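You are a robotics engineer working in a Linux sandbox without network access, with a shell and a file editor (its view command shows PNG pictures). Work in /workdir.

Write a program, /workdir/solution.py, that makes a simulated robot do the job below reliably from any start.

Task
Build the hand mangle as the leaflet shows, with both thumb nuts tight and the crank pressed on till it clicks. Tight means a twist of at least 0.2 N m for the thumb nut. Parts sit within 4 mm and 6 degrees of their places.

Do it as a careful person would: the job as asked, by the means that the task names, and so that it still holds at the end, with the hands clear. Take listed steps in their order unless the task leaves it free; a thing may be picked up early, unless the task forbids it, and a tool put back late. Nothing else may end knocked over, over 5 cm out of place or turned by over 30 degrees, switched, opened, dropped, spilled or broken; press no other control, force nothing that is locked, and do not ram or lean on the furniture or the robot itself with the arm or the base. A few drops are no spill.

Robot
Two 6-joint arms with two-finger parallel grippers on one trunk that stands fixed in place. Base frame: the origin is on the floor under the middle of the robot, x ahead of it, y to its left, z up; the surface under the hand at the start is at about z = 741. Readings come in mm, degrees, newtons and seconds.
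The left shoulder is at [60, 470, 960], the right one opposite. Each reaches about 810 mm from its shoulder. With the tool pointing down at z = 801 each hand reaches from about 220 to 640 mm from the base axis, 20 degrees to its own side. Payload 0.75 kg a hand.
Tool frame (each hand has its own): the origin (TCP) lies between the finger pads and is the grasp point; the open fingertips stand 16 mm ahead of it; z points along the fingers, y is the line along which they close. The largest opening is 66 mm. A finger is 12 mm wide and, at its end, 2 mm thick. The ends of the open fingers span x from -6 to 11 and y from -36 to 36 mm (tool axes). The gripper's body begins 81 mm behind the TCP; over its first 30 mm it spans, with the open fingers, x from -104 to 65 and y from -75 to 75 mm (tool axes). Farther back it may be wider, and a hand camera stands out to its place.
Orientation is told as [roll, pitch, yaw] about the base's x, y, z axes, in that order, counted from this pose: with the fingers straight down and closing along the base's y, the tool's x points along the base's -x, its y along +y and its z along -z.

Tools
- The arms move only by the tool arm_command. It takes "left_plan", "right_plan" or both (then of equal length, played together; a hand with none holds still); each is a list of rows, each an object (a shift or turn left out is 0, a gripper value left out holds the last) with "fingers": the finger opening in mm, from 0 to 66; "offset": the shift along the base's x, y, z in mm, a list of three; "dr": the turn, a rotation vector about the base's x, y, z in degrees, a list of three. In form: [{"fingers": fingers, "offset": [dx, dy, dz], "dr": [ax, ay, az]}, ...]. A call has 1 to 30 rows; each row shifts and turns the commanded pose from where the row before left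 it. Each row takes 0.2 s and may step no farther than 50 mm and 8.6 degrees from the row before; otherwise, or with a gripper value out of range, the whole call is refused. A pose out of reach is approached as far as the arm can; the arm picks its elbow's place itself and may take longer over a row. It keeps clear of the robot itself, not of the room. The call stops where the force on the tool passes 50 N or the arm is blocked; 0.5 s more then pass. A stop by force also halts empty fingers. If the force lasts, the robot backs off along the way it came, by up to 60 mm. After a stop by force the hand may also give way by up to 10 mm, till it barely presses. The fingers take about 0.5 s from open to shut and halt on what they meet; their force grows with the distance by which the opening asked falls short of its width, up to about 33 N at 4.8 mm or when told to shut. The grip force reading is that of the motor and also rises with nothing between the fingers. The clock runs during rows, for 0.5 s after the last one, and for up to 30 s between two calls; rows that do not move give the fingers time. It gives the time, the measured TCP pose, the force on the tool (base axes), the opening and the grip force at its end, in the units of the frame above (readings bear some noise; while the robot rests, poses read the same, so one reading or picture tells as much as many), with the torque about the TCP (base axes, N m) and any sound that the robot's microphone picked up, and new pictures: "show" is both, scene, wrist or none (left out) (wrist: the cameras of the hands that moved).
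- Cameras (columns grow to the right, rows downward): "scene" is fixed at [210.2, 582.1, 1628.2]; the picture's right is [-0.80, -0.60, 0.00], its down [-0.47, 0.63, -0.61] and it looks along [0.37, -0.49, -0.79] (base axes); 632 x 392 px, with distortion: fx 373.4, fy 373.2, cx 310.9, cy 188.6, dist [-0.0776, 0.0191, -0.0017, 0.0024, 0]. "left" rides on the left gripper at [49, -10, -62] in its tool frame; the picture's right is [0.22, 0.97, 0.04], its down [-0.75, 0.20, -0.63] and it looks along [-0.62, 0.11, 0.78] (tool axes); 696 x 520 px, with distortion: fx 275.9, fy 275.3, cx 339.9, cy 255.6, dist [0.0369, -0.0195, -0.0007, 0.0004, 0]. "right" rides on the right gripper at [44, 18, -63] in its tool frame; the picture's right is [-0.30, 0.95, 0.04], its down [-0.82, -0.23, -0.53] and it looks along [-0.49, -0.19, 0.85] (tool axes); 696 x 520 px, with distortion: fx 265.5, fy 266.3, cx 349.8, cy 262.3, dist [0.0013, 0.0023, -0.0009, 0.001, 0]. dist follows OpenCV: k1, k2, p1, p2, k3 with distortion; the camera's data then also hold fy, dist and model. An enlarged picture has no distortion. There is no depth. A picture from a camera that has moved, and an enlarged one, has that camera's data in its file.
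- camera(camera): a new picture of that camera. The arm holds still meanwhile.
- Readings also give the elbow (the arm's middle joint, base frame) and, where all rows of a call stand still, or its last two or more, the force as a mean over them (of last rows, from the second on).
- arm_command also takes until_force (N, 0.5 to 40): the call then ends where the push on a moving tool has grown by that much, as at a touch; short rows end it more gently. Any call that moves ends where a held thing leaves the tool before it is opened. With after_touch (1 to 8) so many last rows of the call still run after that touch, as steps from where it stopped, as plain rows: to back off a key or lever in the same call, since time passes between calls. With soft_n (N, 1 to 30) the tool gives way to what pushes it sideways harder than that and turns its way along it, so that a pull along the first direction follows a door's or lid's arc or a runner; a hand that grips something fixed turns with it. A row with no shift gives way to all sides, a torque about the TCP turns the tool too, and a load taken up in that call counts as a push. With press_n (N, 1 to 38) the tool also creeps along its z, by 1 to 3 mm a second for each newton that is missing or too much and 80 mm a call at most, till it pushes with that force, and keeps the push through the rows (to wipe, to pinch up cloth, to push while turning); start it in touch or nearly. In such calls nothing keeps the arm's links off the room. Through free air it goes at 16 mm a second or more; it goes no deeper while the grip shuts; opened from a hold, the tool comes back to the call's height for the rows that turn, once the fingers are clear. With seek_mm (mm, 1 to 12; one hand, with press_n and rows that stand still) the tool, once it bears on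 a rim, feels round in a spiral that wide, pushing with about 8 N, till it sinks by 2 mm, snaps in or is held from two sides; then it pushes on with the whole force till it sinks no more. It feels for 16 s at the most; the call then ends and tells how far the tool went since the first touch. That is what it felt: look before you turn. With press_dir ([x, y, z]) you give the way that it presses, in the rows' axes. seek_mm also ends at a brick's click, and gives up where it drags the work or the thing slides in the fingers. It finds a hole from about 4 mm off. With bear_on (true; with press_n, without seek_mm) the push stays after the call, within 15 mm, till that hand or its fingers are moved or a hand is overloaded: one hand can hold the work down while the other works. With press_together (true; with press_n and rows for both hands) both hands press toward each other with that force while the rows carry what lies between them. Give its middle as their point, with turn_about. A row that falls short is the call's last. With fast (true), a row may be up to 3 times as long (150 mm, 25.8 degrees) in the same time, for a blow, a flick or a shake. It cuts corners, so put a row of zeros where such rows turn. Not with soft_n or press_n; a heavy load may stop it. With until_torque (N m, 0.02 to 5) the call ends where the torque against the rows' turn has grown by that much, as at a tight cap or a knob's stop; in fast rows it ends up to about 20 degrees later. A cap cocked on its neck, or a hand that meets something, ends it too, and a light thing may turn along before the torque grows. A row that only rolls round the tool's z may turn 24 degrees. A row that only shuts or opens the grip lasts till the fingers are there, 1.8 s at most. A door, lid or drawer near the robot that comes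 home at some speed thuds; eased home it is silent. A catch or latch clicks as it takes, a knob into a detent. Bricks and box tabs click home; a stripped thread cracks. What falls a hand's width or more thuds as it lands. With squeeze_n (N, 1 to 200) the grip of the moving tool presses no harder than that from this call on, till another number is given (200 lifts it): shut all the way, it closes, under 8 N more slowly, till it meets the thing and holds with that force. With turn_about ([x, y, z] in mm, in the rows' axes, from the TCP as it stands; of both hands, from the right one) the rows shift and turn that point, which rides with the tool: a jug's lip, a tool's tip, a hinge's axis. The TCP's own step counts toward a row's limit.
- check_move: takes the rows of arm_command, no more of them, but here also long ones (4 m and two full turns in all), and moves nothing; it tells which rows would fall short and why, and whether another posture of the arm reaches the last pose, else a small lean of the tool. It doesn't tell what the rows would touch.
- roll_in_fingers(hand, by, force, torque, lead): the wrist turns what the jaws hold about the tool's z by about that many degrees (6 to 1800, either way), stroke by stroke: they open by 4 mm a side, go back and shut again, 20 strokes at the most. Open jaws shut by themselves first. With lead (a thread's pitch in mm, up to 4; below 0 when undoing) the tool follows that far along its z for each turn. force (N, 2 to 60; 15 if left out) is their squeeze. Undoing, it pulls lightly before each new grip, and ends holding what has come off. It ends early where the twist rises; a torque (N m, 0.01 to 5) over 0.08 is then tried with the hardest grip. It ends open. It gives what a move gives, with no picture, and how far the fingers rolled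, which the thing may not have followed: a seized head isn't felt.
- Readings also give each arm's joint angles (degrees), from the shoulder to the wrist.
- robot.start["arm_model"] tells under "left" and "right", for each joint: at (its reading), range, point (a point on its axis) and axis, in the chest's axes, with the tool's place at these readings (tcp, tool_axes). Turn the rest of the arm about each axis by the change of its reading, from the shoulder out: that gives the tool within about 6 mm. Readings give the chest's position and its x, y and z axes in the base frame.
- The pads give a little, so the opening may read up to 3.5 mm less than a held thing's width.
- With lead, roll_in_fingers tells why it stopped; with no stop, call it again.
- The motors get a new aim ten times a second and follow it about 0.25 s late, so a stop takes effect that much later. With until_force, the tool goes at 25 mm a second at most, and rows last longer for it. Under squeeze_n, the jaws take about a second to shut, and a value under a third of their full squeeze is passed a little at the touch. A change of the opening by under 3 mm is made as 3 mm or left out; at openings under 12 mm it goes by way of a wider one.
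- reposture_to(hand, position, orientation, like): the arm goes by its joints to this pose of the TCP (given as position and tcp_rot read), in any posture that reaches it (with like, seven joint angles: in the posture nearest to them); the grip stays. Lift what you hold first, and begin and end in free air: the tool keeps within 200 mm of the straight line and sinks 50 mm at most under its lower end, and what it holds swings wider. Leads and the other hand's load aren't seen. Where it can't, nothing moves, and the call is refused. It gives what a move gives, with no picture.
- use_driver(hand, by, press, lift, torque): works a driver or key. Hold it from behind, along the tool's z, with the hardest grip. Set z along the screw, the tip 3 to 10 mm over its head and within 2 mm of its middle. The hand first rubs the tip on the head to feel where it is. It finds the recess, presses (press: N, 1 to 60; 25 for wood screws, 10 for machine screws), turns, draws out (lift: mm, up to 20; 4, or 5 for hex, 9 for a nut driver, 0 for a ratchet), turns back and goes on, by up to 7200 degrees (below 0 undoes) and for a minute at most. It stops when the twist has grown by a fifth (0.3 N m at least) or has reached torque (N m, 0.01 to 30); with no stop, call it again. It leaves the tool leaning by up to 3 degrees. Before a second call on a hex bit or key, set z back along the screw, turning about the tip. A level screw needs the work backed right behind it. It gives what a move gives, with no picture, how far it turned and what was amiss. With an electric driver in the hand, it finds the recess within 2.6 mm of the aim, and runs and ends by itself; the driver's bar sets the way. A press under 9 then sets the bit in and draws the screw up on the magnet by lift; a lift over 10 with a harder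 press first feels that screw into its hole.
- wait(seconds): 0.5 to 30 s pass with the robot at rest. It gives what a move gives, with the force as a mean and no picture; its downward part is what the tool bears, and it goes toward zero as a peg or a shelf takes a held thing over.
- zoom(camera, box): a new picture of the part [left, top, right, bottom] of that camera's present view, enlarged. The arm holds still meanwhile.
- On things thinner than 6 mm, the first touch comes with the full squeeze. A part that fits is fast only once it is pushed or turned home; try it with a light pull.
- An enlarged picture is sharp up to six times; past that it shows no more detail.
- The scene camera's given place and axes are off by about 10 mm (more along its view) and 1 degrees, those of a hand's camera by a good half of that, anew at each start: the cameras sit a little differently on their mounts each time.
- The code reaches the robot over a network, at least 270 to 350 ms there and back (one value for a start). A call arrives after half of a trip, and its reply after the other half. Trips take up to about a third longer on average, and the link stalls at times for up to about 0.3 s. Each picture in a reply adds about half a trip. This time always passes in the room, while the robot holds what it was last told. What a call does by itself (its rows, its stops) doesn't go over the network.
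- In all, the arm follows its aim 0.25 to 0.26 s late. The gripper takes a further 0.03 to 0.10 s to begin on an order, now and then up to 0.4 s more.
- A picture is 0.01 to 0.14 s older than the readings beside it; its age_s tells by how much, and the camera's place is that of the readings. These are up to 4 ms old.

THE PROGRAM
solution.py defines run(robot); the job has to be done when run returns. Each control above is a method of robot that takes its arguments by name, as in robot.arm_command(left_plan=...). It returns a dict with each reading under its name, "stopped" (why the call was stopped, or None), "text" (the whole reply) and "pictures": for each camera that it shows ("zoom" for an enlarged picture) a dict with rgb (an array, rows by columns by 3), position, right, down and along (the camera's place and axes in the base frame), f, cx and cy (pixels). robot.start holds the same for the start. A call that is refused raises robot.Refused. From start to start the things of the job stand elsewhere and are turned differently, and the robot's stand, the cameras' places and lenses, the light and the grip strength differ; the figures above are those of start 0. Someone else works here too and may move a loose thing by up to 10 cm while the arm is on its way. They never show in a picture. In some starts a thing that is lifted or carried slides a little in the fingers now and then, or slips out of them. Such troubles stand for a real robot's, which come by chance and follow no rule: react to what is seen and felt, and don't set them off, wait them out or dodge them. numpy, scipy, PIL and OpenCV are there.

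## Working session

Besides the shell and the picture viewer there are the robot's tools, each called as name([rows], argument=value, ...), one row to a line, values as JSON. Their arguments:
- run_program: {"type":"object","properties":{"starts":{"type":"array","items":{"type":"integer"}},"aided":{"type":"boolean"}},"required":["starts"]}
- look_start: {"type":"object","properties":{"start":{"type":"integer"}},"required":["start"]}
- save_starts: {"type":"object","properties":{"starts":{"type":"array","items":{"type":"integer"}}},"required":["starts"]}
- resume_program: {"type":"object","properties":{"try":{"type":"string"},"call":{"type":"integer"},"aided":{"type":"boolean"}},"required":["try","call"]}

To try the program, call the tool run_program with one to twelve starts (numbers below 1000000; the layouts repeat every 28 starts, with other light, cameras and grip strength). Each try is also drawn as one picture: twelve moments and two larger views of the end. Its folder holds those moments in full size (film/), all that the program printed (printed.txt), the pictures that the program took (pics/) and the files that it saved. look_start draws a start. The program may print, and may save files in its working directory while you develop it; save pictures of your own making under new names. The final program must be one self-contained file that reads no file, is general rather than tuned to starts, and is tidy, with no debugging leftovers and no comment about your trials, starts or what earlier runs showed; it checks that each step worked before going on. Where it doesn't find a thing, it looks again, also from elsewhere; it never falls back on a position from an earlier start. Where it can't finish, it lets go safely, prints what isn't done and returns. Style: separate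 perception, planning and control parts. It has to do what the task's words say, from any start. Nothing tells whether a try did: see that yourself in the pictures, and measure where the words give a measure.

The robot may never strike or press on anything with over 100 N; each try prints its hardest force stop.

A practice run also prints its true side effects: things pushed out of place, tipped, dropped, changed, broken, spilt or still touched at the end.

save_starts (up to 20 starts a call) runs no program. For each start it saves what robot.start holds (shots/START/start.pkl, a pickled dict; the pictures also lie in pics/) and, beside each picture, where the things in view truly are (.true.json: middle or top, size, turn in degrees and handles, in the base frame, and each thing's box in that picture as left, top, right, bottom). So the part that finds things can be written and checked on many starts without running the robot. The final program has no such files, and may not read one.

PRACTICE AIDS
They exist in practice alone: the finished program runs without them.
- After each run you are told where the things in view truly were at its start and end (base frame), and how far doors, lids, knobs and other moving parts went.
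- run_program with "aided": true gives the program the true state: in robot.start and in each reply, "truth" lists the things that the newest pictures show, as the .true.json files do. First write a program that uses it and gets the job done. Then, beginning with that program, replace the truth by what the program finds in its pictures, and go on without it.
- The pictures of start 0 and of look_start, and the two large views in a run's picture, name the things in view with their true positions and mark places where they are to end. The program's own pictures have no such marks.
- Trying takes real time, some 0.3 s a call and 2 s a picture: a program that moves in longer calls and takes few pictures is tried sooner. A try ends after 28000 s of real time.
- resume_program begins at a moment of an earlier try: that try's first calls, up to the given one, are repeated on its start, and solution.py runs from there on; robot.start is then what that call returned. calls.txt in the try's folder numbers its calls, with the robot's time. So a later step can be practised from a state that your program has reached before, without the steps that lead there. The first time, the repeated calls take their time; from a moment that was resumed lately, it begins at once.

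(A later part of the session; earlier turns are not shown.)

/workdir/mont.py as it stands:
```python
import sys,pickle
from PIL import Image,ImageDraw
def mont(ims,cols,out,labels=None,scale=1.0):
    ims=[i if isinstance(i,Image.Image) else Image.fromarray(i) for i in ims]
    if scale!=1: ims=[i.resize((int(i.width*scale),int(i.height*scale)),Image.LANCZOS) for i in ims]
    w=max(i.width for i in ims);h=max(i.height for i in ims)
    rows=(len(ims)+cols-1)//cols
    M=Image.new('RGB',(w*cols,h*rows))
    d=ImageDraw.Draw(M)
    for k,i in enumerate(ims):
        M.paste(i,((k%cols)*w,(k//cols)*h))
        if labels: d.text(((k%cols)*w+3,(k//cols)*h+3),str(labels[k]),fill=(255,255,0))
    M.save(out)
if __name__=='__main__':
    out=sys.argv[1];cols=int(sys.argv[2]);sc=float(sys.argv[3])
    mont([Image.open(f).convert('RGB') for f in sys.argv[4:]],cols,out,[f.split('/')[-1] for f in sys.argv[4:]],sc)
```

```bash
cd /workdir && cat dev/mini.py dev/lib.py && cat solution.py | tail -60
```

```text
import numpy as np, pickle
from scipy.spatial.transform import Rotation as Rot
R0=np.diag([-1.,1,-1])
def rpy2R(a): return Rot.from_euler('xyz',a,degrees=True).as_matrix()@R0
def R2rpy(R): return Rot.from_matrix(R@R0).as_euler('xyz',degrees=True)
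class Bot:
    def __init__(s,robot):
        s.r=robot; s.last=dict(robot.start)
    def upd(s,r):
        s.last.update(r); return r
    def pos(s,h): return np.array(s.last[h+'_position'])
    def R(s,h): return rpy2R(s.last[h+'_tcp_rot'])
    def goto(s,h,p,rpy,step=40,fingers=None,**kw):
        d=np.array(p)-s.pos(h); rv=Rot.from_matrix(rpy2R(rpy)@s.R(h).T).as_rotvec(degrees=True)
        n=int(max(1,np.ceil(np.linalg.norm(d)/step),np.ceil(np.linalg.norm(rv)/8)))
        row={'offset':list(map(float,d/n)),'dr':list(map(float,rv/n))}
        if fingers is not None: row['fingers']=fingers
        r=s.upd(s.r.arm_command(**{h+'_plan':[row]*n},**kw))
        print('goto',h,p,rpy,'->',r[h+'_position'],r[h+'_tcp_rot'],r[h+'_ft_force'],r['stopped'],r['time_s'])
        return r
def proj(c,P):
    d=np.asarray(P,float)-c['position']
    x=d@c['right']/(d@c['along']);y=d@c['down']/(d@c['along'])
    return np.array([c['f']*x+c['cx'],c['f']*y+c['cy']]).T
def rx(a): c,s=np.cos(a),np.sin(a); return np.array([[1,0,0],[0,c,-s],[0,s,c]])
def ry(a): c,s=np.cos(a),np.sin(a); return np.array([[c,0,s],[0,1,0],[-s,0,c]])
def rz(a): c,s=np.cos(a),np.sin(a); return np.array([[c,-s,0],[s,c,0],[0,0,1]])
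SH={'left':np.array([60.,470,960]),'right':np.array([60.,-470,960])}
SG={'left':np.array([-1,1,1,-1,1,-1]),'right':np.ones(6)}
LIM=np.radians([[-175,175],[-104,70],[2,178],[-175,175],[-105,126],[-175,175]])
def fk(h,q):
    q=np.asarray(q)*SG[h]
    R=rz(q[0])@ry(q[1]); p=SH[h]+R@[59.5,0,300]
    R=R@ry(q[2]); p=p+R@[0,0,300]
    R=R@rz(q[3])@ry(q[4])@rz(q[5]); return p+R@[0,0,199.75],R
def ik(h,p,R,flip=False):
    w=np.asarray(p)-R[:,2]*199.75-SH[h]
    q0=np.arctan2(w[1],w[0]); r=np.hypot(w[0],w[1]); d=np.hypot(r,w[2]); L=np.hypot(59.5,300); a=np.arctan2(59.5,300)
    c=(d*d-L*L-9e4)/(600*L)
    if abs(c)>1: return None
    e=np.arccos(c); q1=np.arctan2(r,w[2])-np.arctan2(300*np.sin(e),L+300*np.cos(e))-a; q2=e+a
    M=(rz(q0)@ry(q1+q2)).T@R
    q4=np.arccos(np.clip(M[2,2],-1,1)); q3=np.arctan2(M[1,2],M[0,2]); q5=np.arctan2(M[2,1],-M[2,0])
    if flip: q4=-q4;q3+=np.pi;q5+=np.pi
    q=np.array([q0,q1,q2,q3,q4,q5]); q=(q+np.pi)%(2*np.pi)-np.pi
    return q*SG[h]
def tool(az,tilt,roll=0):
    """fingers lean from straight down by tilt toward azimuth az"""
    return rz(np.radians(az))@ry(-np.radians(tilt))@R0@rz(np.radians(roll))
def qof(r,h): return np.radians(np.delete(r[h+'_joint angles'],2))
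def pix(c,P):
    d=np.asarray(P,float)-c['position']
    x=d@c['right']/(d@c['along']);y=d@c['down']/(d@c['along'])
    if 'dist' in c:
        k1,k2,p1,p2,k3=c['dist'];r2=x*x+y*y;g=1+k1*r2+k2*r2*r2
        x,y=x*g+2*p1*x*y+p2*(r2+2*x*x),y*g+p1*(r2+2*y*y)+2*p2*x*y
    return np.array([c['f']*x+c['cx'],c.get('fy',c['f'])*y+c['cy']]).T
class Bot2(Bot):
    def __init__(s,robot):
        Bot.__init__(s,robot); s.cmd={h:(s.pos(h),s.R(h)) for h in SH}; s.log=[]; s.pics=[]
    def rows(s,h,poses,fingers=None):
        out=[];p0,Ra=s.cmd[h]
        for p,R in poses:
            row={'offset':list(map(float,p-p0)),'dr':list(map(float,Rot.from_matrix(R@Ra.T).as_rotvec(degrees=True)))}
            if fingers is not None: row['fingers']=fingers
            out.append(row);p0,Ra=p,R
        s.cmd[h]=(p0,Ra);return out
    def send(s,h,poses,fingers=None,**kw):
        rows=s.rows(h,poses,fingers)
        for i in range(0,len(rows),30):
            r=s.upd(s.r.arm_command(**{h+'_plan':rows[i:i+30]},**kw))
        s.log.append((h,s.cmd[h],{k:v for k,v in r.items() if k!='pictures'}))
        extra=[l for l in r['text'].split('\n') if not l.startswith(('left_','right_','time_s','chest')) and 'allow a turn' not in l]
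        if extra or r['stopped']: print('  >>',r['stopped'],extra)
        return r
    def jmove(s,h,p,R,fingers=None,**kw):
        qa=ik(h,*s.cmd[h]);qb=ik(h,p,R)
        assert qb is not None,(h,p)
        for n in range(1,200):
            poses=[fk(h,qa+(qb-qa)*k/n) for k in range(n+1)]
            if all(np.linalg.norm(a[0]-b[0])<45 and Rot.from_matrix(a[1]@b[1].T).magnitude()<np.radians(8.3) for a,b in zip(poses,poses[1:])): break
        return s.send(h,poses[1:],fingers,**kw)
    def line(s,h,p,R=None,step=30,fingers=None,**kw):
        p0,Ra=s.cmd[h];R=Ra if R is None else R;p=np.asarray(p,float)
        rv=Rot.from_matrix(R@Ra.T).as_rotvec()
        n=int(max(1,np.ceil(np.linalg.norm(p-p0)/step),np.ceil(np.degrees(np.linalg.norm(rv))/8)))
        return s.send(h,[(p0+(p-p0)*k/n,Rot.from_rotvec(rv*k/n).as_matrix()@Ra) for k in range(1,n+1)],fingers,**kw)
    def err(s,h):
        return np.round(s.pos(h)-s.cmd[h][0],1),np.round(np.degrees(ik(h,s.pos(h),s.R(h))-ik(h,*s.cmd[h])),2)
    def shot(s,h,tag=''):
        r=s.upd(s.r.camera(camera=h)); c=r['pictures'][h]; s.pics.append((tag,h,c,{k:v for k,v in s.last.items() if k!='pictures'})); return c
    def zoom(s,h,c,P,half,tag=''):
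        u=pix(c,P);w=max(58,half*c['f']/((np.asarray(P)-c['position'])@c['along']))
        H,W=c['rgb'].shape[:2];w=min(w,W/2-1);hh=w*H/W
        u=np.clip(u,[w,hh],[W-w,H-hh])
        r=s.upd(s.r.zoom(camera=h,box=[int(u[0]-w),int(u[1]-hh),int(u[0]+w),int(u[1]+hh)])); z=r['pictures']['zoom']
        s.pics.append((tag,h,z,{k:v for k,v in s.last.items() if k!='pictures'})); return z
    def save(s):
        pickle.dump(dict(log=s.log,pics=s.pics),open('data.pkl','wb'))
def radial(h,p,tilt,roll=0):
    d=np.asarray(p)-SH[h]; return tool(np.degrees(np.arctan2(d[1],d[0])),tilt,roll)
OFF={'right':np.radians([.52,.98,-.65,-2.3,.85,1.21]),'left':np.radians([-2.2,-.5,.16,5.1,1.46,-2.25])}
def ok(q): return q is not None and q[2]>np.radians(24) and q[1]<1.17 and abs(q[4])>0.25 and abs(q[3])<2.2 and q[4]<2.1 and abs(q[5])<2.9 and q[2]<2.9
def readpose(h,p,R):
    q=ik(h,p,R)
    return None if not ok(q) else fk(h,q-OFF[h])
def viewpose(h,P,dist,az,el):
    # target seen along the tool's z turned by 8 degrees; el: degrees from straight down
    R=tool(az,el-12);d=rz(np.radians(az))@ry(-np.radians(el))@[0,0,-1]
    return readpose(h,np.array(P)-d*dist-R@[46,0,-62],R)
def survey(b,h,P,dist,half,views,tag):
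    for az,el in views:
        v=viewpose(h,P,dist,az,el)
        if v is None: print('no view',tag,az,el);continue
        b.jmove(h,*v);c=dict(b.shot(h,tag))
        q=ik(h,b.pos(h),b.R(h));p1,R1=fk(h,q);p2,R2=fk(h,q+OFF[h]);M=R2@R1.T
        c['position']=p2+M@(c['position']-p1)
        for k in('right','down','along'): c[k]=M@c[k]
        b.zoom(h,c,P,half,tag+'z')
import glob,pickle,sys,os,time
sys.path.insert(0,'/workdir')
def _load():
    for f in sorted(glob.glob('/workdir/src/*.py')):
        exec(compile(open(f).read(),f,'exec'),globals())
_load()
from mont import mont
np.set_printoptions(precision=2,suppress=True,linewidth=170)
def campose(c):
    A=np.array([c['right'],c['down'],c['along']],float).T
    u,_,v=np.linalg.svd(A)
    return pose(c['position'],u@v)
def draw(pic,items,scale=1,screens=()):
    im=pic.rgb.copy()
    if scale!=1: im=cv2.resize(im,None,fx=scale,fy=scale,interpolation=cv2.INTER_CUBIC)
    for it in items:
        sh,T=it[:2];col=it[2] if len(it)>2 else (0,255,255)
        o=Outline(pic,sh,T,screens,900)
        for u in (o.pixels+.5)*scale-.5:
            x,y=int(round(u[0])),int(round(u[1]))
            if 0<=y<im.shape[0] and 0<=x<im.shape[1]: im[y,x]=col
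    return im
def fit_params(make,g,obs,free,iters=4,reach=5,verbose=True):
    """obs: list of [pictures, T, screens]; joint pose+parameter fit. make(g)->Shape"""
    for it in range(iters):
        sh=make(g);H=np.eye(len(free))*0.3;b=np.zeros(len(free))
        alt=[]
        for k in free:
            g2=dict(g);g2[k]+=0.01;alt.append(make(g2))
        for o in obs:
            pics,T,scr=o;pv=apply(T,sh.middle)
            f=refine_pose(pics,sh,T,T,pv,freedom(pv,3,2),scr,reaches=(reach,));T=o[1]=f.pose
            Js=[];rs=[];ws=[]
            for p in pics:
                ol=Outline(p,sh,T,scr,900)
                if len(ol)==0: continue
                eye=apply(inverse(T),p.eye);E=sh.edges(eye)
                from scipy.spatial import cKDTree
                idx=cKDTree(E[:,:3]).query(apply(inverse(T),ol.points))[1]
                J=ol.jacobian(pv);cols=[]
                for a in alt:
                    E2=a.edges(eye)
                    d=(E2[idx,:3]-E[idx,:3]) if len(E2)==len(E) else E2[cKDTree(E2[:,:3]).query(E[idx,:3])[1],:3]-E[idx,:3]
                    cols.append((J[:,:3]*(d@T[:3,:3].T)).sum(1)/0.01)
                off,st=ol.nearby_edges(reach);L=st*np.exp(-.5*(off/(reach/2.5))**2);k=(np.arange(len(ol)),L.argmax(1))
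                Js.append(np.c_[J,np.array(cols).T]);rs.append(off[k]);ws.append(L[k]*ol.weights/np.hypot(.5,.12*norm(J[:,:3],axis=1))**2*.2)
            if not Js: continue
            J=np.concatenate(Js);r=np.concatenate(rs);w=np.concatenate(ws)
            A=J.T@(J*w[:,None]);v=J.T@(w*r);A[:6,:6]+=np.diag([.01]*3+[100]*3)
            Ai=np.linalg.inv(A[:6,:6]);H+=A[6:,6:]-A[6:,:6]@Ai@A[:6,6:];b+=v[6:]-A[6:,:6]@Ai@v[:6]
        d=np.linalg.solve(H,b)
        for k,x in zip(free,d): g[k]+=1.3*x
    if verbose: print({k:(round(float(g[k]),2),round(float(s),2)) for k,s in zip(free,np.sqrt(np.diag(np.linalg.inv(H))))})
    return g
import mini
def FK(h,q): p,R=mini.fk(h,q);return pose(p,R)
_s0=pickle.load(open('/workdir/shots/0/start.pkl','rb'))
M0={h:inverse(pose(_s0[h+'_position'],mini.rpy2R(_s0[h+'_tcp_rot'])))@campose(_s0['pictures'][h]) for h in('left','right')}
def truecam0(h,c):
    T=campose(c)@inverse(M0[h]);q=mini.ik(h,T[:3,3],T[:3,:3])
    return FK(h,q+mini.OFF[h])@M0[h]@shift(-1.3,-2,-3)
    def err(s,h):
        return np.round(s.pos(h)-s.cmd[h][0],1),np.round(np.degrees(ik(h,s.pos(h),s.R(h))-ik(h,*s.cmd[h])),2)
    def shot(s,h,tag=''):
        r=s.upd(s.r.camera(camera=h)); c=r['pictures'][h]; s.pics.append((tag,h,c,{k:v for k,v in s.last.items() if k!='pictures'})); return c
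    def zoom(s,h,c,P,half,tag=''):
        u=pix(c,P);w=max(58,half*c['f']/((np.asarray(P)-c['position'])@c['along']))
        H,W=c['rgb'].shape[:2];w=min(w,W/2-1);hh=w*H/W
        u=np.clip(u,[w,hh],[W-w,H-hh])
        r=s.upd(s.r.zoom(camera=h,box=[int(u[0]-w),int(u[1]-hh),int(u[0]+w),int(u[1]+hh)])); z=r['pictures']['zoom']
        s.pics.append((tag,h,z,{k:v for k,v in s.last.items() if k!='pictures'})); return z
    def save(s):
        pickle.dump(dict(log=s.log,pics=s.pics),open('data.pkl','wb'))
def radial(h,p,tilt,roll=0):
    d=np.asarray(p)-SH[h]; return tool(np.degrees(np.arctan2(d[1],d[0])),tilt,roll)
OFF={'right':np.radians([.52,.98,-.65,-2.3,.85,1.21]),'left':np.radians([-2.2,-.5,.16,5.1,1.46,-2.25])}
def ok(q): return q is not None and q[2]>np.radians(24) and q[1]<1.17 and abs(q[4])>0.25 and abs(q[3])<2.2 and q[4]<2.1 and abs(q[5])<2.9 and q[2]<2.9
def readpose(h,p,R):
    q=ik(h,p,R)
    return None if not ok(q) else fk(h,q-OFF[h])
def viewpose(h,P,dist,az,el):
    # target seen along the tool's z turned by 8 degrees; el: degrees from straight down
    R=tool(az,el-12);d=rz(np.radians(az))@ry(-np.radians(el))@[0,0,-1]
    return readpose(h,np.array(P)-d*dist-R@[46,0,-62],R)
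def survey(b,h,P,dist,half,views,tag):
    for az,el in views:
        v=viewpose(h,P,dist,az,el)
        if v is None: print('no view',tag,az,el);continue
        b.jmove(h,*v);c=dict(b.shot(h,tag))
        q=ik(h,b.pos(h),b.R(h));p1,R1=fk(h,q);p2,R2=fk(h,q+OFF[h]);M=R2@R1.T
        c['position']=p2+M@(c['position']-p1)
        for k in('right','down','along'): c[k]=M@c[k]
        b.zoom(h,c,P,half,tag+'z')
def run(robot):
    np.set_printoptions(suppress=True,linewidth=160)
    b=Bot2(robot)
    for hh in SH: b.cmd[hh]=(b.pos(hh),R0)
    h='left'
    survey(b,h,(528,390,769),330,210,[(-90,25),(0,20),(-50,40)],'rollers')
    survey(b,h,(410,410,769),220,90,[(-90,35),(0,30),(-45,20)],'rollerend')
    survey(b,h,(640,370,769),260,80,[(-60,40),(-10,40)],'rollerfar')
    survey(b,h,(519,277,754),280,170,[(-90,35),(-30,20)],'bar')
    survey(b,h,(400,296,754),200,50,[(-60,35),(-10,15)],'barend')
    survey(b,h,(584,199,757),260,110,[(-80,45),(-10,40)],'pan')
    survey(b,h,(369,180,754),240,100,[(-70,30),(0,20)],'shelf')
    b.jmove(h,[330,330,1050],radial(h,[330,330,1050],0))
    h='right'
    b.jmove(h,[380,-450,1030],tool(0,10))
    survey(b,h,(590,-420,755),260,70,[(-30,30),(0,45),(50,30),(20,15)],'crank')
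    survey(b,h,(580,-515,758),220,55,[(-40,35),(20,50)],'beech')
    survey(b,h,(379,-339,757),170,30,[(10,10),(40,55)],'washer')
    survey(b,h,(432,-367,755),190,30,[(10,15),(40,55)],'nut')
    b.jmove(h,[400,-250,1030],tool(20,10))
    survey(b,h,(408,-46,764),190,60,[(10,35),(90,35),(50,50)],'red')
    survey(b,h,(323,-13,753),190,60,[(10,35),(100,45)],'black')
    b.jmove(h,[400,-250,1030],tool(20,10))
    b.jmove('left',[330,130,1080],tool(-55,20))
    for roll in (35,125,215):
        b.jmove('right',*readpose('right',[450,-90,900],tool(125,0,roll)))
        survey(b,'left',(450,-90,960),300,160,[(-55,68)],'grip')
    b.save()
```

```bash
cd /workdir && cat dev/fitparts.py dev/fitbase.py dev/armfit.py dev/fing0.py dev/show.py mont.py; ls shots shots/0 shots/0/* start0/pics
```

```text
from lib import *
D=pickle.load(open('../runs/009_start0/data.pkl','rb'))['pics']
D6=pickle.load(open('../runs/006_start0/data.pkl','rb'))['pics']
D7=pickle.load(open('../runs/007_start0/data.pkl','rb'))['pics']
def P(d): return Picture(d[2],truecam0(d[1],d[2]))
def bearing(h,top,bot):
  def make(g):
    s=Shape();y1=g['y1'];y0=y1-64;gy=g['gy'];r=g['gr'];w=15
    s.block((-w,y0,0),(w,y1,h if not top else h-6))
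    for z,on,sg in((h,top,-1),(0,bot,1)):
        c=g['gc']
        if on:
            half=np.sqrt(r*r-c*c);a=np.arcsin(c/r)
            s.rectangle((0,(y0+gy-half)/2,z),w,(gy-half-y0)/2);s.rectangle((0,(y1+gy+half)/2,z),w,(y1-gy-half)/2)
            for x in(-w,w): s.path([(x,gy+r*np.cos(t),z+sg*(r*np.sin(t)-c)) for t in np.linspace(a,np.pi-a,9)])
            if z: s.block((-w,y0,0),(w,gy-half,h)).block((-w,gy+half,0),(w,y1,h))
        else: s.rectangle((0,y1-32,z),w,32)
    for x in(-w,w):
        for y in(y0,y1): s.path([(x,y,0),(x,y,h)])
    s.rectangle((0,0,h),g['hx'],g['hy'],2)
    return s
  return make
def roller(ext):
  def make(g):
    s=Shape();s.rod((-g['b'],0,0),(g['b'],0,0),22)
    for k,e in((-1,134),(1,ext)):
        s.rod((k*g['b'],0,0),(k*g['c'],0,0),g['cr']);s.rod((k*g['c'],0,0),(k*(e-g['ch']),0,0),g['ar'],ends=(.5,1))
    return s
  return make
def bar(g):
    s=Shape().box((-135,-14,0),(135,14,14))
    for k in(-1,1): s.rectangle((k*g['x'],0,14),g['hx'],g['hy'],2)
    return s
def shelf(g):
    s=Shape().box((-70,-24,0),(70,24,15))
    for k in(-1,1): s.circle(np.array((k*g['x'],g['y'],15)),Z,g['r'],2)
    return s
def washer(g): return Shape().rod((0,0,.6),(0,0,3.4),13).circle(np.array((0,0,4)),Z,g['r']).circle(np.array((0,0,4)),Z,g['ro']).circle(np.array((0,0,3.3)),Z,g['ri'])
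def nut(g): return Shape().rod((0,0,g['z0']),(0,0,g['z1']),g['R']).circle(np.array((0,0,g['z1']+.6)),Z,g['r'],2)
def post(g):
    s=Shape().box((-7,-7,1),(7,7,g['z1']));s.rectangle((0,0,g['z2']),g['w'],g['w']);s.rod((0,0,g['z2']),(0,0,195),g['r'],ends=(0,1));return s
def go(name,make,g,views,T0,free=None,sh=6,rot=2,yaw=2,skip=False):
    obs=[];s=make(g)
    for d,T in zip(views,T0 if isinstance(T0,list) else [T0]*99):
        p=P(d);pv=apply(T,s.middle)
        f=fit_pose([p],s,T,pv,freedom(pv,sh,(rot,rot,yaw)));obs.append([[p],f.pose,[]])
        print(name,round(f.match,2),twist_between(T,f.pose,pv)*[1,1,1,57,57,57])
    if not skip: fit_params(make,g,obs,free or list(g),5,7,False);fit_params(make,g,obs,free or list(g),4,3)
    for o in obs[:2]: ims.append(draw(o[0][0],[(make(g),o[1])]))
    return obs
ims=[]
def bp(x,y,z,yaw): return upright(x,y,z,yaw*DEG)@shift(0,14,0)
if __name__=='__main__':
  gb=dict(y1=18,gy=-28,gr=7,gc=1,hx=7.7,hy=7.7)
  go('beech',bearing(33,1,0),dict(gb),[D[41],D[43]],bp(580,-515,741,-135))
  go('red',bearing(44,1,1),dict(gb),[D[53],D[55],D6[1]],[bp(408,-46,741,11)]*2+[bp(515,-298,747,-92)])
  go('black',bearing(23,0,1),dict(gb),[D[57],D[59],D6[2]],[bp(323,-13,741,-53)]*2+[bp(499,-362,747,-118)])
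  gr=dict(b=85,c=100,cr=9,ar=6,ch=1)
  go('short',roller(134),dict(gr),[D[i] for i in(1,3,5,7,9,11,13,15)],upright(521,352,769,171*DEG))
  go('long',roller(162),dict(gr),[D[i] for i in(1,3,5,7,9,11,13,15)],upright(535,425,769,171*DEG)@shift(-14,0,0))
  go('bar',bar,dict(x=117,hx=8,hy=8),[D[i] for i in(21,23,17,19,1,5)],upright(519,277,747,171*DEG))
  go('shelf',shelf,dict(x=55,y=0,r=4.5),[D[29],D[31]],upright(369,180,746,-90*DEG),rot=4)
  go('washer',washer,dict(r=5,ro=12.4,ri=4.3),[D[45],D[47],D6[4]],upright(379,-339,755,0),rot=.5,yaw=0)
  go('nut',nut,dict(z0=4,z1=17,R=13,r=4.6),[D[49],D[51],D6[8]],upright(432,-367,747,0),rot=.5,yaw=0,sh=(8,8,2),skip=True)
  go('post',post,dict(z1=172,z2=175,w=5,r=4),[D6[6],D6[6]],[upright(570,-244,747,-164*DEG),upright(589,-294,747,2*DEG)],rot=.5,sh=3)
  mont(ims,5,'../m.png',None,.6)
from lib import *
D=pickle.load(open('../runs/007_start0/data.pkl','rb'))['pics'][:64]
g=dict(zp=10,xi=100,xo=135.6,yf=-14,yb=51.4,zt=44,hx=118,hy=33,hw=7.5,px=56,py=-49.5,ry0=-27,ry1=36,rx=79,rl=30,rs0=-14.7,rs1=25.6,rw=1.5,rh=4,pw=7,pd=10,pz=85,pr=4,pt=3,er=2.5,L=150,W=65,top=97)
def make(g):
    s=Shape();e=g['er'];L,W,zp=g['L'],g['W'],g['zp']
    s.block((-L+1,-W+1,1),(L-1,W-1,zp))
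    for k in(-1,1):
        s.rod((-L+4,k*(W-e),zp-e),(L-4,k*(W-e),zp-e),e,ends=(0,0),solid=False,sides=.6)
        s.rod((k*(L-e),-W+4,zp-e),(k*(L-e),W-4,zp-e),e,ends=(0,0),solid=False,sides=.6)
        a,b=sorted((k*g['xi'],k*g['xo']))
        s.box((a,g['yf'],zp),(b,g['yb'],g['zt']))
        s.rectangle((k*g['hx'],g['hy'],g['zt']),g['hw'],g['hw'],2)
        s.block((k*g['px']-g['pw']+.5,g['py']-g['pd']+.5,zp),(k*g['px']+g['pw']-.5,g['py']+g['pd']-.5,g['pz']))
        for i in(-1,1):
            for j in(-1,1):
                x,y=k*g['px']+i*(g['pw']-2),g['py']+j*(g['pd']-2)
                s.rod((x,y,zp+2),(x,y,g['pz']-2),2,ends=(0,0),solid=False,sides=.5)
        s.rod((k*g['px'],g['py'],g['pz']),(k*g['px'],g['py'],95),g['pr'],ends=(.5,0))
        s.circle(np.array((k*g['px'],g['py'],g['top'])),Z,g['pt'],2)
        s.box((k*g['rx']-g['rw'],g['rs0'],zp),(k*g['rx']+g['rw'],g['rs1'],zp+g['rh']),.4,0,.4)
        y=g['ry0'] if k<0 else g['ry1']
        s.box((-g['rl'],y-g['rw'],zp),(g['rl'],y+g['rw'],zp+g['rh']),.4,0,.4)
    return s
if __name__=='__main__':
  sh=make(g);T0=upright(527,-15,741,-92*DEG);obs=[]
  for i in range(0,64,2):
    cam=campose(D[i][2]);P=[Picture(D[i+k][2],cam) for k in (0,1)]
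    pv=apply(T0,sh.middle);T=turn(cam[:3,0],4*DEG,cam[:3,3])@T0
    B=np.c_[freedom(pv,8,1),freedom(pv,0,3,cam[:3,3])]
    t=time.time();f=fit_pose(P[:1],sh,T,pv,B);f=fit_pose(P[1:],sh,f.pose,pv,freedom(pv,3,1.5))
    print(i,round(f.match,2),f.count,twist_between(T0,f.pose,cam[:3,3])*[1,1,1,57,57,57],round(time.time()-t,2))
    obs.append([P[1:],f.pose,[]])
  free=[k for k in g if k not in('L','W','top')]
  fit_params(make,g,obs,free,5,5)
  fit_params(make,g,obs,free,3,3)
  pickle.dump((g,[o[1] for o in obs]),open('base.pkl','wb'))
  sh=make(g);mont([draw(obs[k][0][0],[(sh,obs[k][1])],1.4) for k in (0,10,16,23)],2,'../m.png')
from lib import *
import mini
from scipy.optimize import least_squares
D=pickle.load(open('../runs/007_start0/data.pkl','rb'))
L=D['log'];D=D['pics'][:64]
g,Ts=pickle.load(open('base.pkl','rb'))
T0=upright(527,-15,741,-92*DEG)
def FK(h,q): p,R=mini.fk(h,q);return pose(p,R)
def chain(h,q):
    q=np.asarray(q)*mini.SG[h];R=mini.rz(q[0]);p=mini.SH[h];ax=[R[:,2]];pt=[p]
    R=R@mini.ry(q[1]);ax.append(R[:,1]);pt.append(p);p=p+R@[59.5,0,300]
    R=R@mini.ry(q[2]);ax.append(R[:,1]);pt.append(p);ax.append(R[:,2]);p=p+R@[0,0,300];pt.append(p)
    R=R@mini.rz(q[3])@mini.ry(q[4]);ax.append(R[:,1]);pt.append(p);ax.append(R[:,2]);pt.append(p)
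    return np.array(ax)*mini.SG[h][:,None],np.array(pt),R@mini.rz(q[5])
def grav(h,q):
    ax,pt,R=chain(h,q);ms=[(.8,(pt[1]+pt[2])/2,1),(.7,pt[2]*.4+pt[4]*.6,2),(.7,pt[4]+R@[-10,0,85],5)]
    return np.array([sum(ax[j]@np.cross(c-pt[j],[0,0,-9.81*m]) for m,c,k in ms if k>=j)/1000 for j in range(6)])
for h,idx in(('right',range(16)),('left',range(16,32))):
    Q=[];C=[];M=[];E=[]
    for i in idx:
        r=D[2*i][3];Tt=pose(r[h+'_position'],mini.rpy2R(r[h+'_tcp_rot']));cam=campose(D[2*i][2])
        q=mini.ik(h,Tt[:3,3],Tt[:3,:3]);Q.append(q);M.append(inverse(Tt)@cam);C.append(inverse(Ts[i])@cam)
        l=[l for l in L if l[0]==h and l[2]['time_s']<=r['time_s']][-1];E.append(mini.ik(h,*l[1])-q)
    print(h,'mount spread',np.std([m[:3,3] for m in M],0),np.degrees(np.std([rotation_vector(inverse(M[0])@m) for m in M],0)))
    print(np.round(np.degrees(mini.qof(r,h)-q),2), np.array(r[h+'_joint angles'])/(360/4096))
    G=np.array([grav(h,q) for q in Q]);E=np.array(E);E-=E.mean(0)
    for mode in range(4):
        def res(x):
            out=[];Tb=moved(T0,np.r_[x[12:15],0,0,x[15]*DEG],T0[:3,3]);Mt=M[0]@moved(np.eye(4),x[6:12]*[1,1,1,DEG,DEG,DEG],np.zeros(3))
            for q,c,gr,e in zip(Q,C,G,E):
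                dq=x[:6]+(mode>0)*x[16:22]*gr+(mode>1)*x[22:28]*np.tanh(gr/.03)+(mode>2)*x[28:34]*np.degrees(e)
                P=FK(h,q+dq*DEG)@Mt;t=twist_between(P,Tb@c,P[:3,3]);out+=list(t*[1,1,1,230,230,230])
            return np.r_[out,x[:6]/3,x[6:9]/5,x[9:12]/.6,x[12:16]/.3,x[16:22]/3,x[22:34]/1]
        s=least_squares(res,np.zeros(34));r=s.fun[:96].reshape(-1,6)/[1,1,1,4,4,4]
        print(mode,r.std(0),'off',s.x[:6],'mount',s.x[6:12],'base',s.x[12:16],'\n    flex',s.x[16:22],'lash',s.x[22:28],'e',s.x[28:34])
    print(np.c_[r,G])
from lib import *
import mini
from scipy.optimize import least_squares
D=pickle.load(open('../runs/008_start0/data.pkl','rb'))['pics']
s=pickle.load(open('../shots/0/start.pkl','rb'))
M=inverse(pose(s['right_position'],mini.rpy2R(s['right_tcp_rot'])))@campose(s['pictures']['right'])
print(M)
pic=Picture(D[0][2],M)
O=[(66,(0,0),-1,dict(A=(363,376),C=(357,376),B=(380,406),D=(344,441),K1=(145,550),K2=(80,557),E=(162,627))),
(66,(0,0),1,dict(A=(627,306),B=(629,341),C=(637,304),D=(663,371),K1=(862,434),E=(885,548))),
(30,(974,0),-1,dict(A=(1400,358),B=(1415,383),D=(1391,423),K1=(1226,541),K2=(1130,548),E=(1257,612))),
(30,(974,0),1,dict(A=(1522,327),B=(1534,366),C=(1528,327),D=(1561,405),K1=(1613,472),K2=(1815,418),E=(1640,583))),
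(14,(0,728),-1,dict(A=(457,1079),B=(469,1102),D=(452,1146),K1=(318,1252),K2=(215,1248),E=(345,1330))),
(14,(0,728),1,dict(A=(515,1063),K1=(553,1222),K2=(745,1165))),
(0,(974,728),-1,dict(A=(1458,1071),K2=(1230,1245),K1=(1340,1242))),(0,(974,728),1,dict(K2=(1632,1183),K1=(1445,1240)))]
K=['A','B','C','D','K1','K2','E']
def res(x):
    r=[];pic.camera=moved(M,x[-6:]*[1,1,1,DEG,DEG,DEG],M[:3,3])
    for w,off,sg,o in O:
        for k,u in o.items():
            p=x[3*K.index(k):][:3]+[0,w/2,0];p=p*[1,sg,1]
            r+=list(pic.pixels(p)-(np.array(u)-off)/1.4)
    return np.r_[r,x[-6:]/[.1,5,.1,.6,.6,.6]]
s=least_squares(res,np.r_[np.tile([5,0,0],7),np.zeros(6)],loss='soft_l1')
for k in K: print(k,s.x[3*K.index(k):][:3])
print(s.x[-6:],s.fun.std());res(s.x)
for w,off,sg,u in [(66,(0,0),-1,(292,727)),(66,(0,0),1,(833,727)),(30,(974,0),-1,(1372,727)),(14,(0,728),-1,(447,1455)),(66,(0,0),-1,(258,727)),(66,(0,0),1,(868,727))]:
    r=pic.rays((np.array(u)-off)/1.4);print(pic.eye+r*(sg*(w/2+s.x[4])-pic.eye[1])/r[1])
import sys,pickle
sys.path.insert(0,'/workdir')
from mont import mont
D=pickle.load(open(sys.argv[1],'rb'))['pics']
idx=eval(sys.argv[2]) if len(sys.argv)>2 else range(len(D))
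mont([D[i][2]['rgb'] for i in idx],int(sys.argv[3]) if len(sys.argv)>3 else 3,'/workdir/m.png',['%d %s'%(i,D[i][0]) for i in idx],float(sys.argv[4]) if len(sys.argv)>4 else 1)
import sys,pickle
from PIL import Image,ImageDraw
def mont(ims,cols,out,labels=None,scale=1.0):
    ims=[i if isinstance(i,Image.Image) else Image.fromarray(i) for i in ims]
    if scale!=1: ims=[i.resize((int(i.width*scale),int(i.height*scale)),Image.LANCZOS) for i in ims]
    w=max(i.width for i in ims);h=max(i.height for i in ims)
    rows=(len(ims)+cols-1)//cols
    M=Image.new('RGB',(w*cols,h*rows))
    d=ImageDraw.Draw(M)
    for k,i in enumerate(ims):
        M.paste(i,((k%cols)*w,(k//cols)*h))
        if labels: d.text(((k%cols)*w+3,(k//cols)*h+3),str(labels[k]),fill=(255,255,0))
    M.save(out)
if __name__=='__main__':
    out=sys.argv[1];cols=int(sys.argv[2]);sc=float(sys.argv[3])
    mont([Image.open(f).convert('RGB') for f in sys.argv[4:]],cols,out,[f.split('/')[-1] for f in sys.argv[4:]],sc)
shots/0/start.pkl

shots:
0
1
10
11
12
13
14
15
16
17
18
19
2
3
4
5
6
7
8
9

shots/0:
pics
start.pkl

shots/0/pics:
000_left.json
000_left.png
000_left.true.json
000_right.json
000_right.png
000_right.true.json
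000_scene.json
000_scene.png
000_scene.true.json

start0/pics:
000_left.json
000_left.png
000_right.json
000_right.png
000_scene.json
000_scene.png
```

View /workdir/start0/pics/000_scene.png

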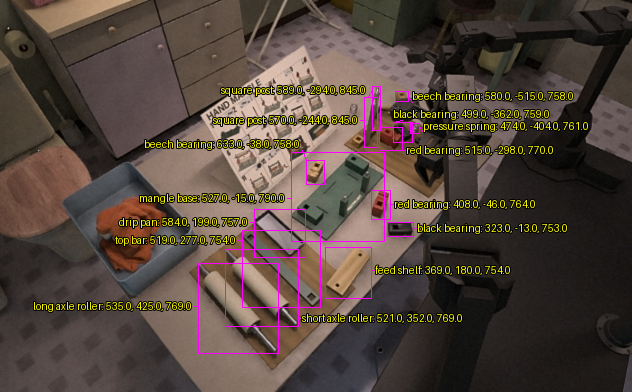

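View /workdir/leaf.png

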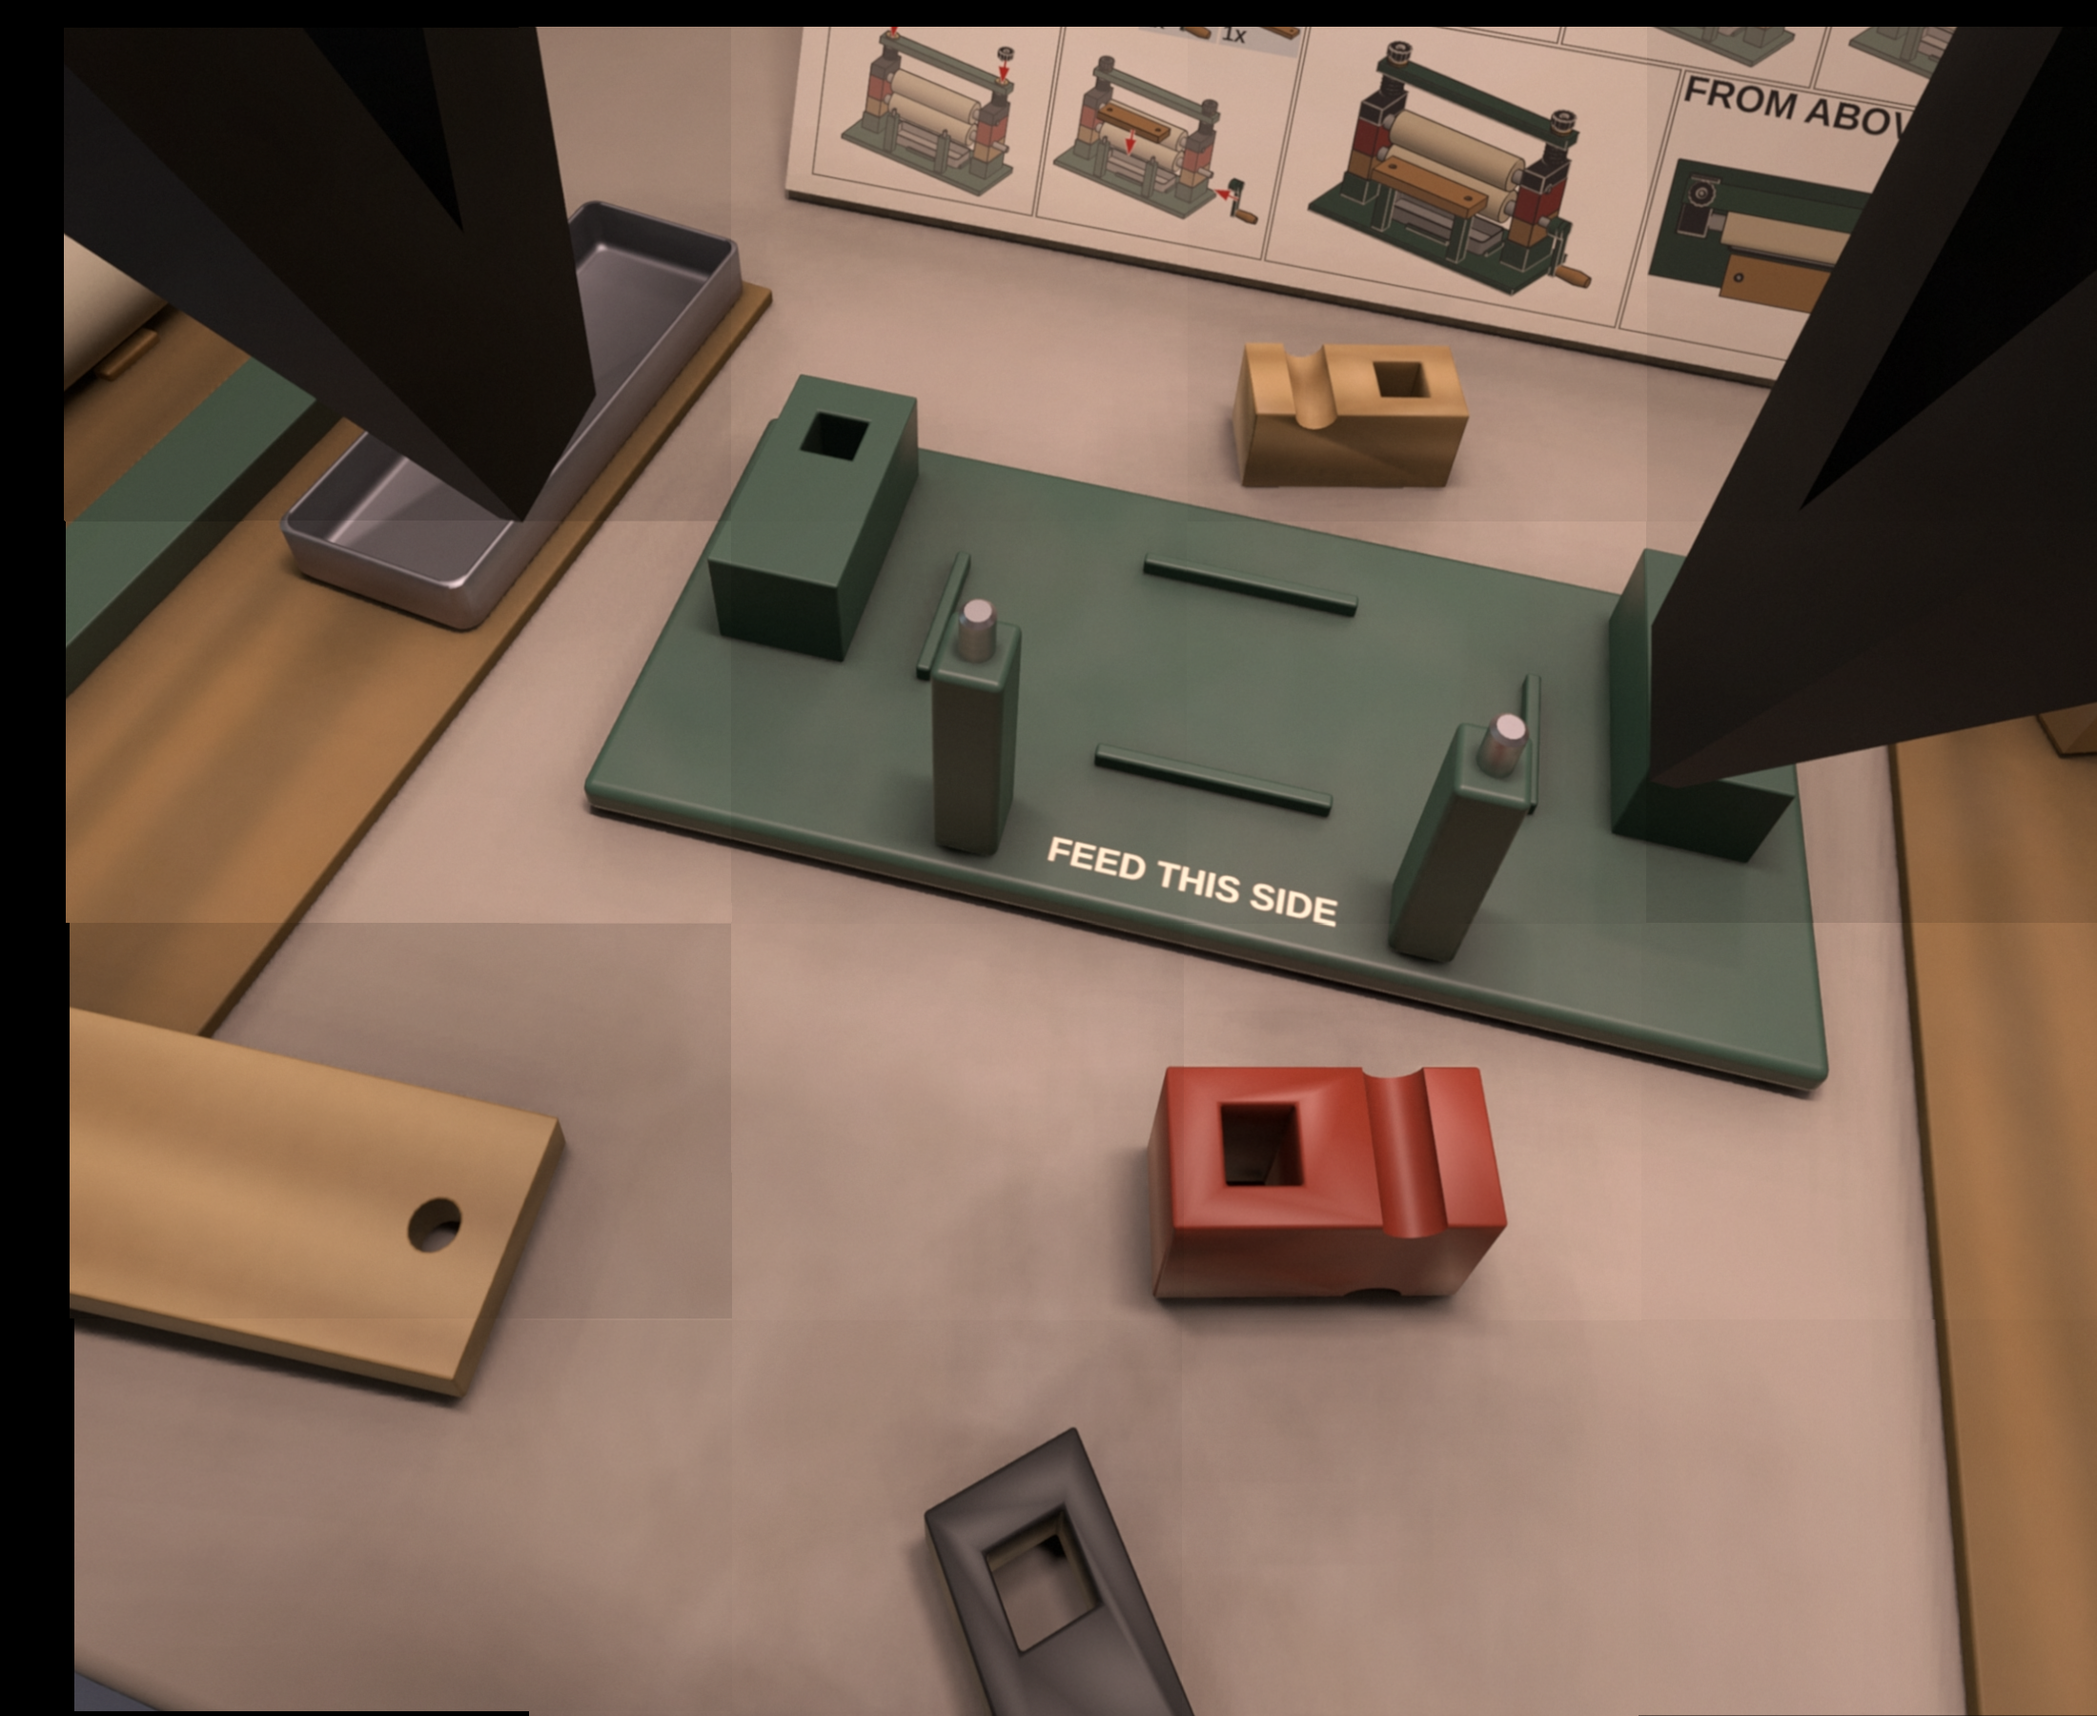

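```bash
cd /workdir && python3 dev/show.py runs/009_start0/data.pkl "[33,35,37,39,49,51,61,63,65]" 3 1
```

```text
(no output)
```

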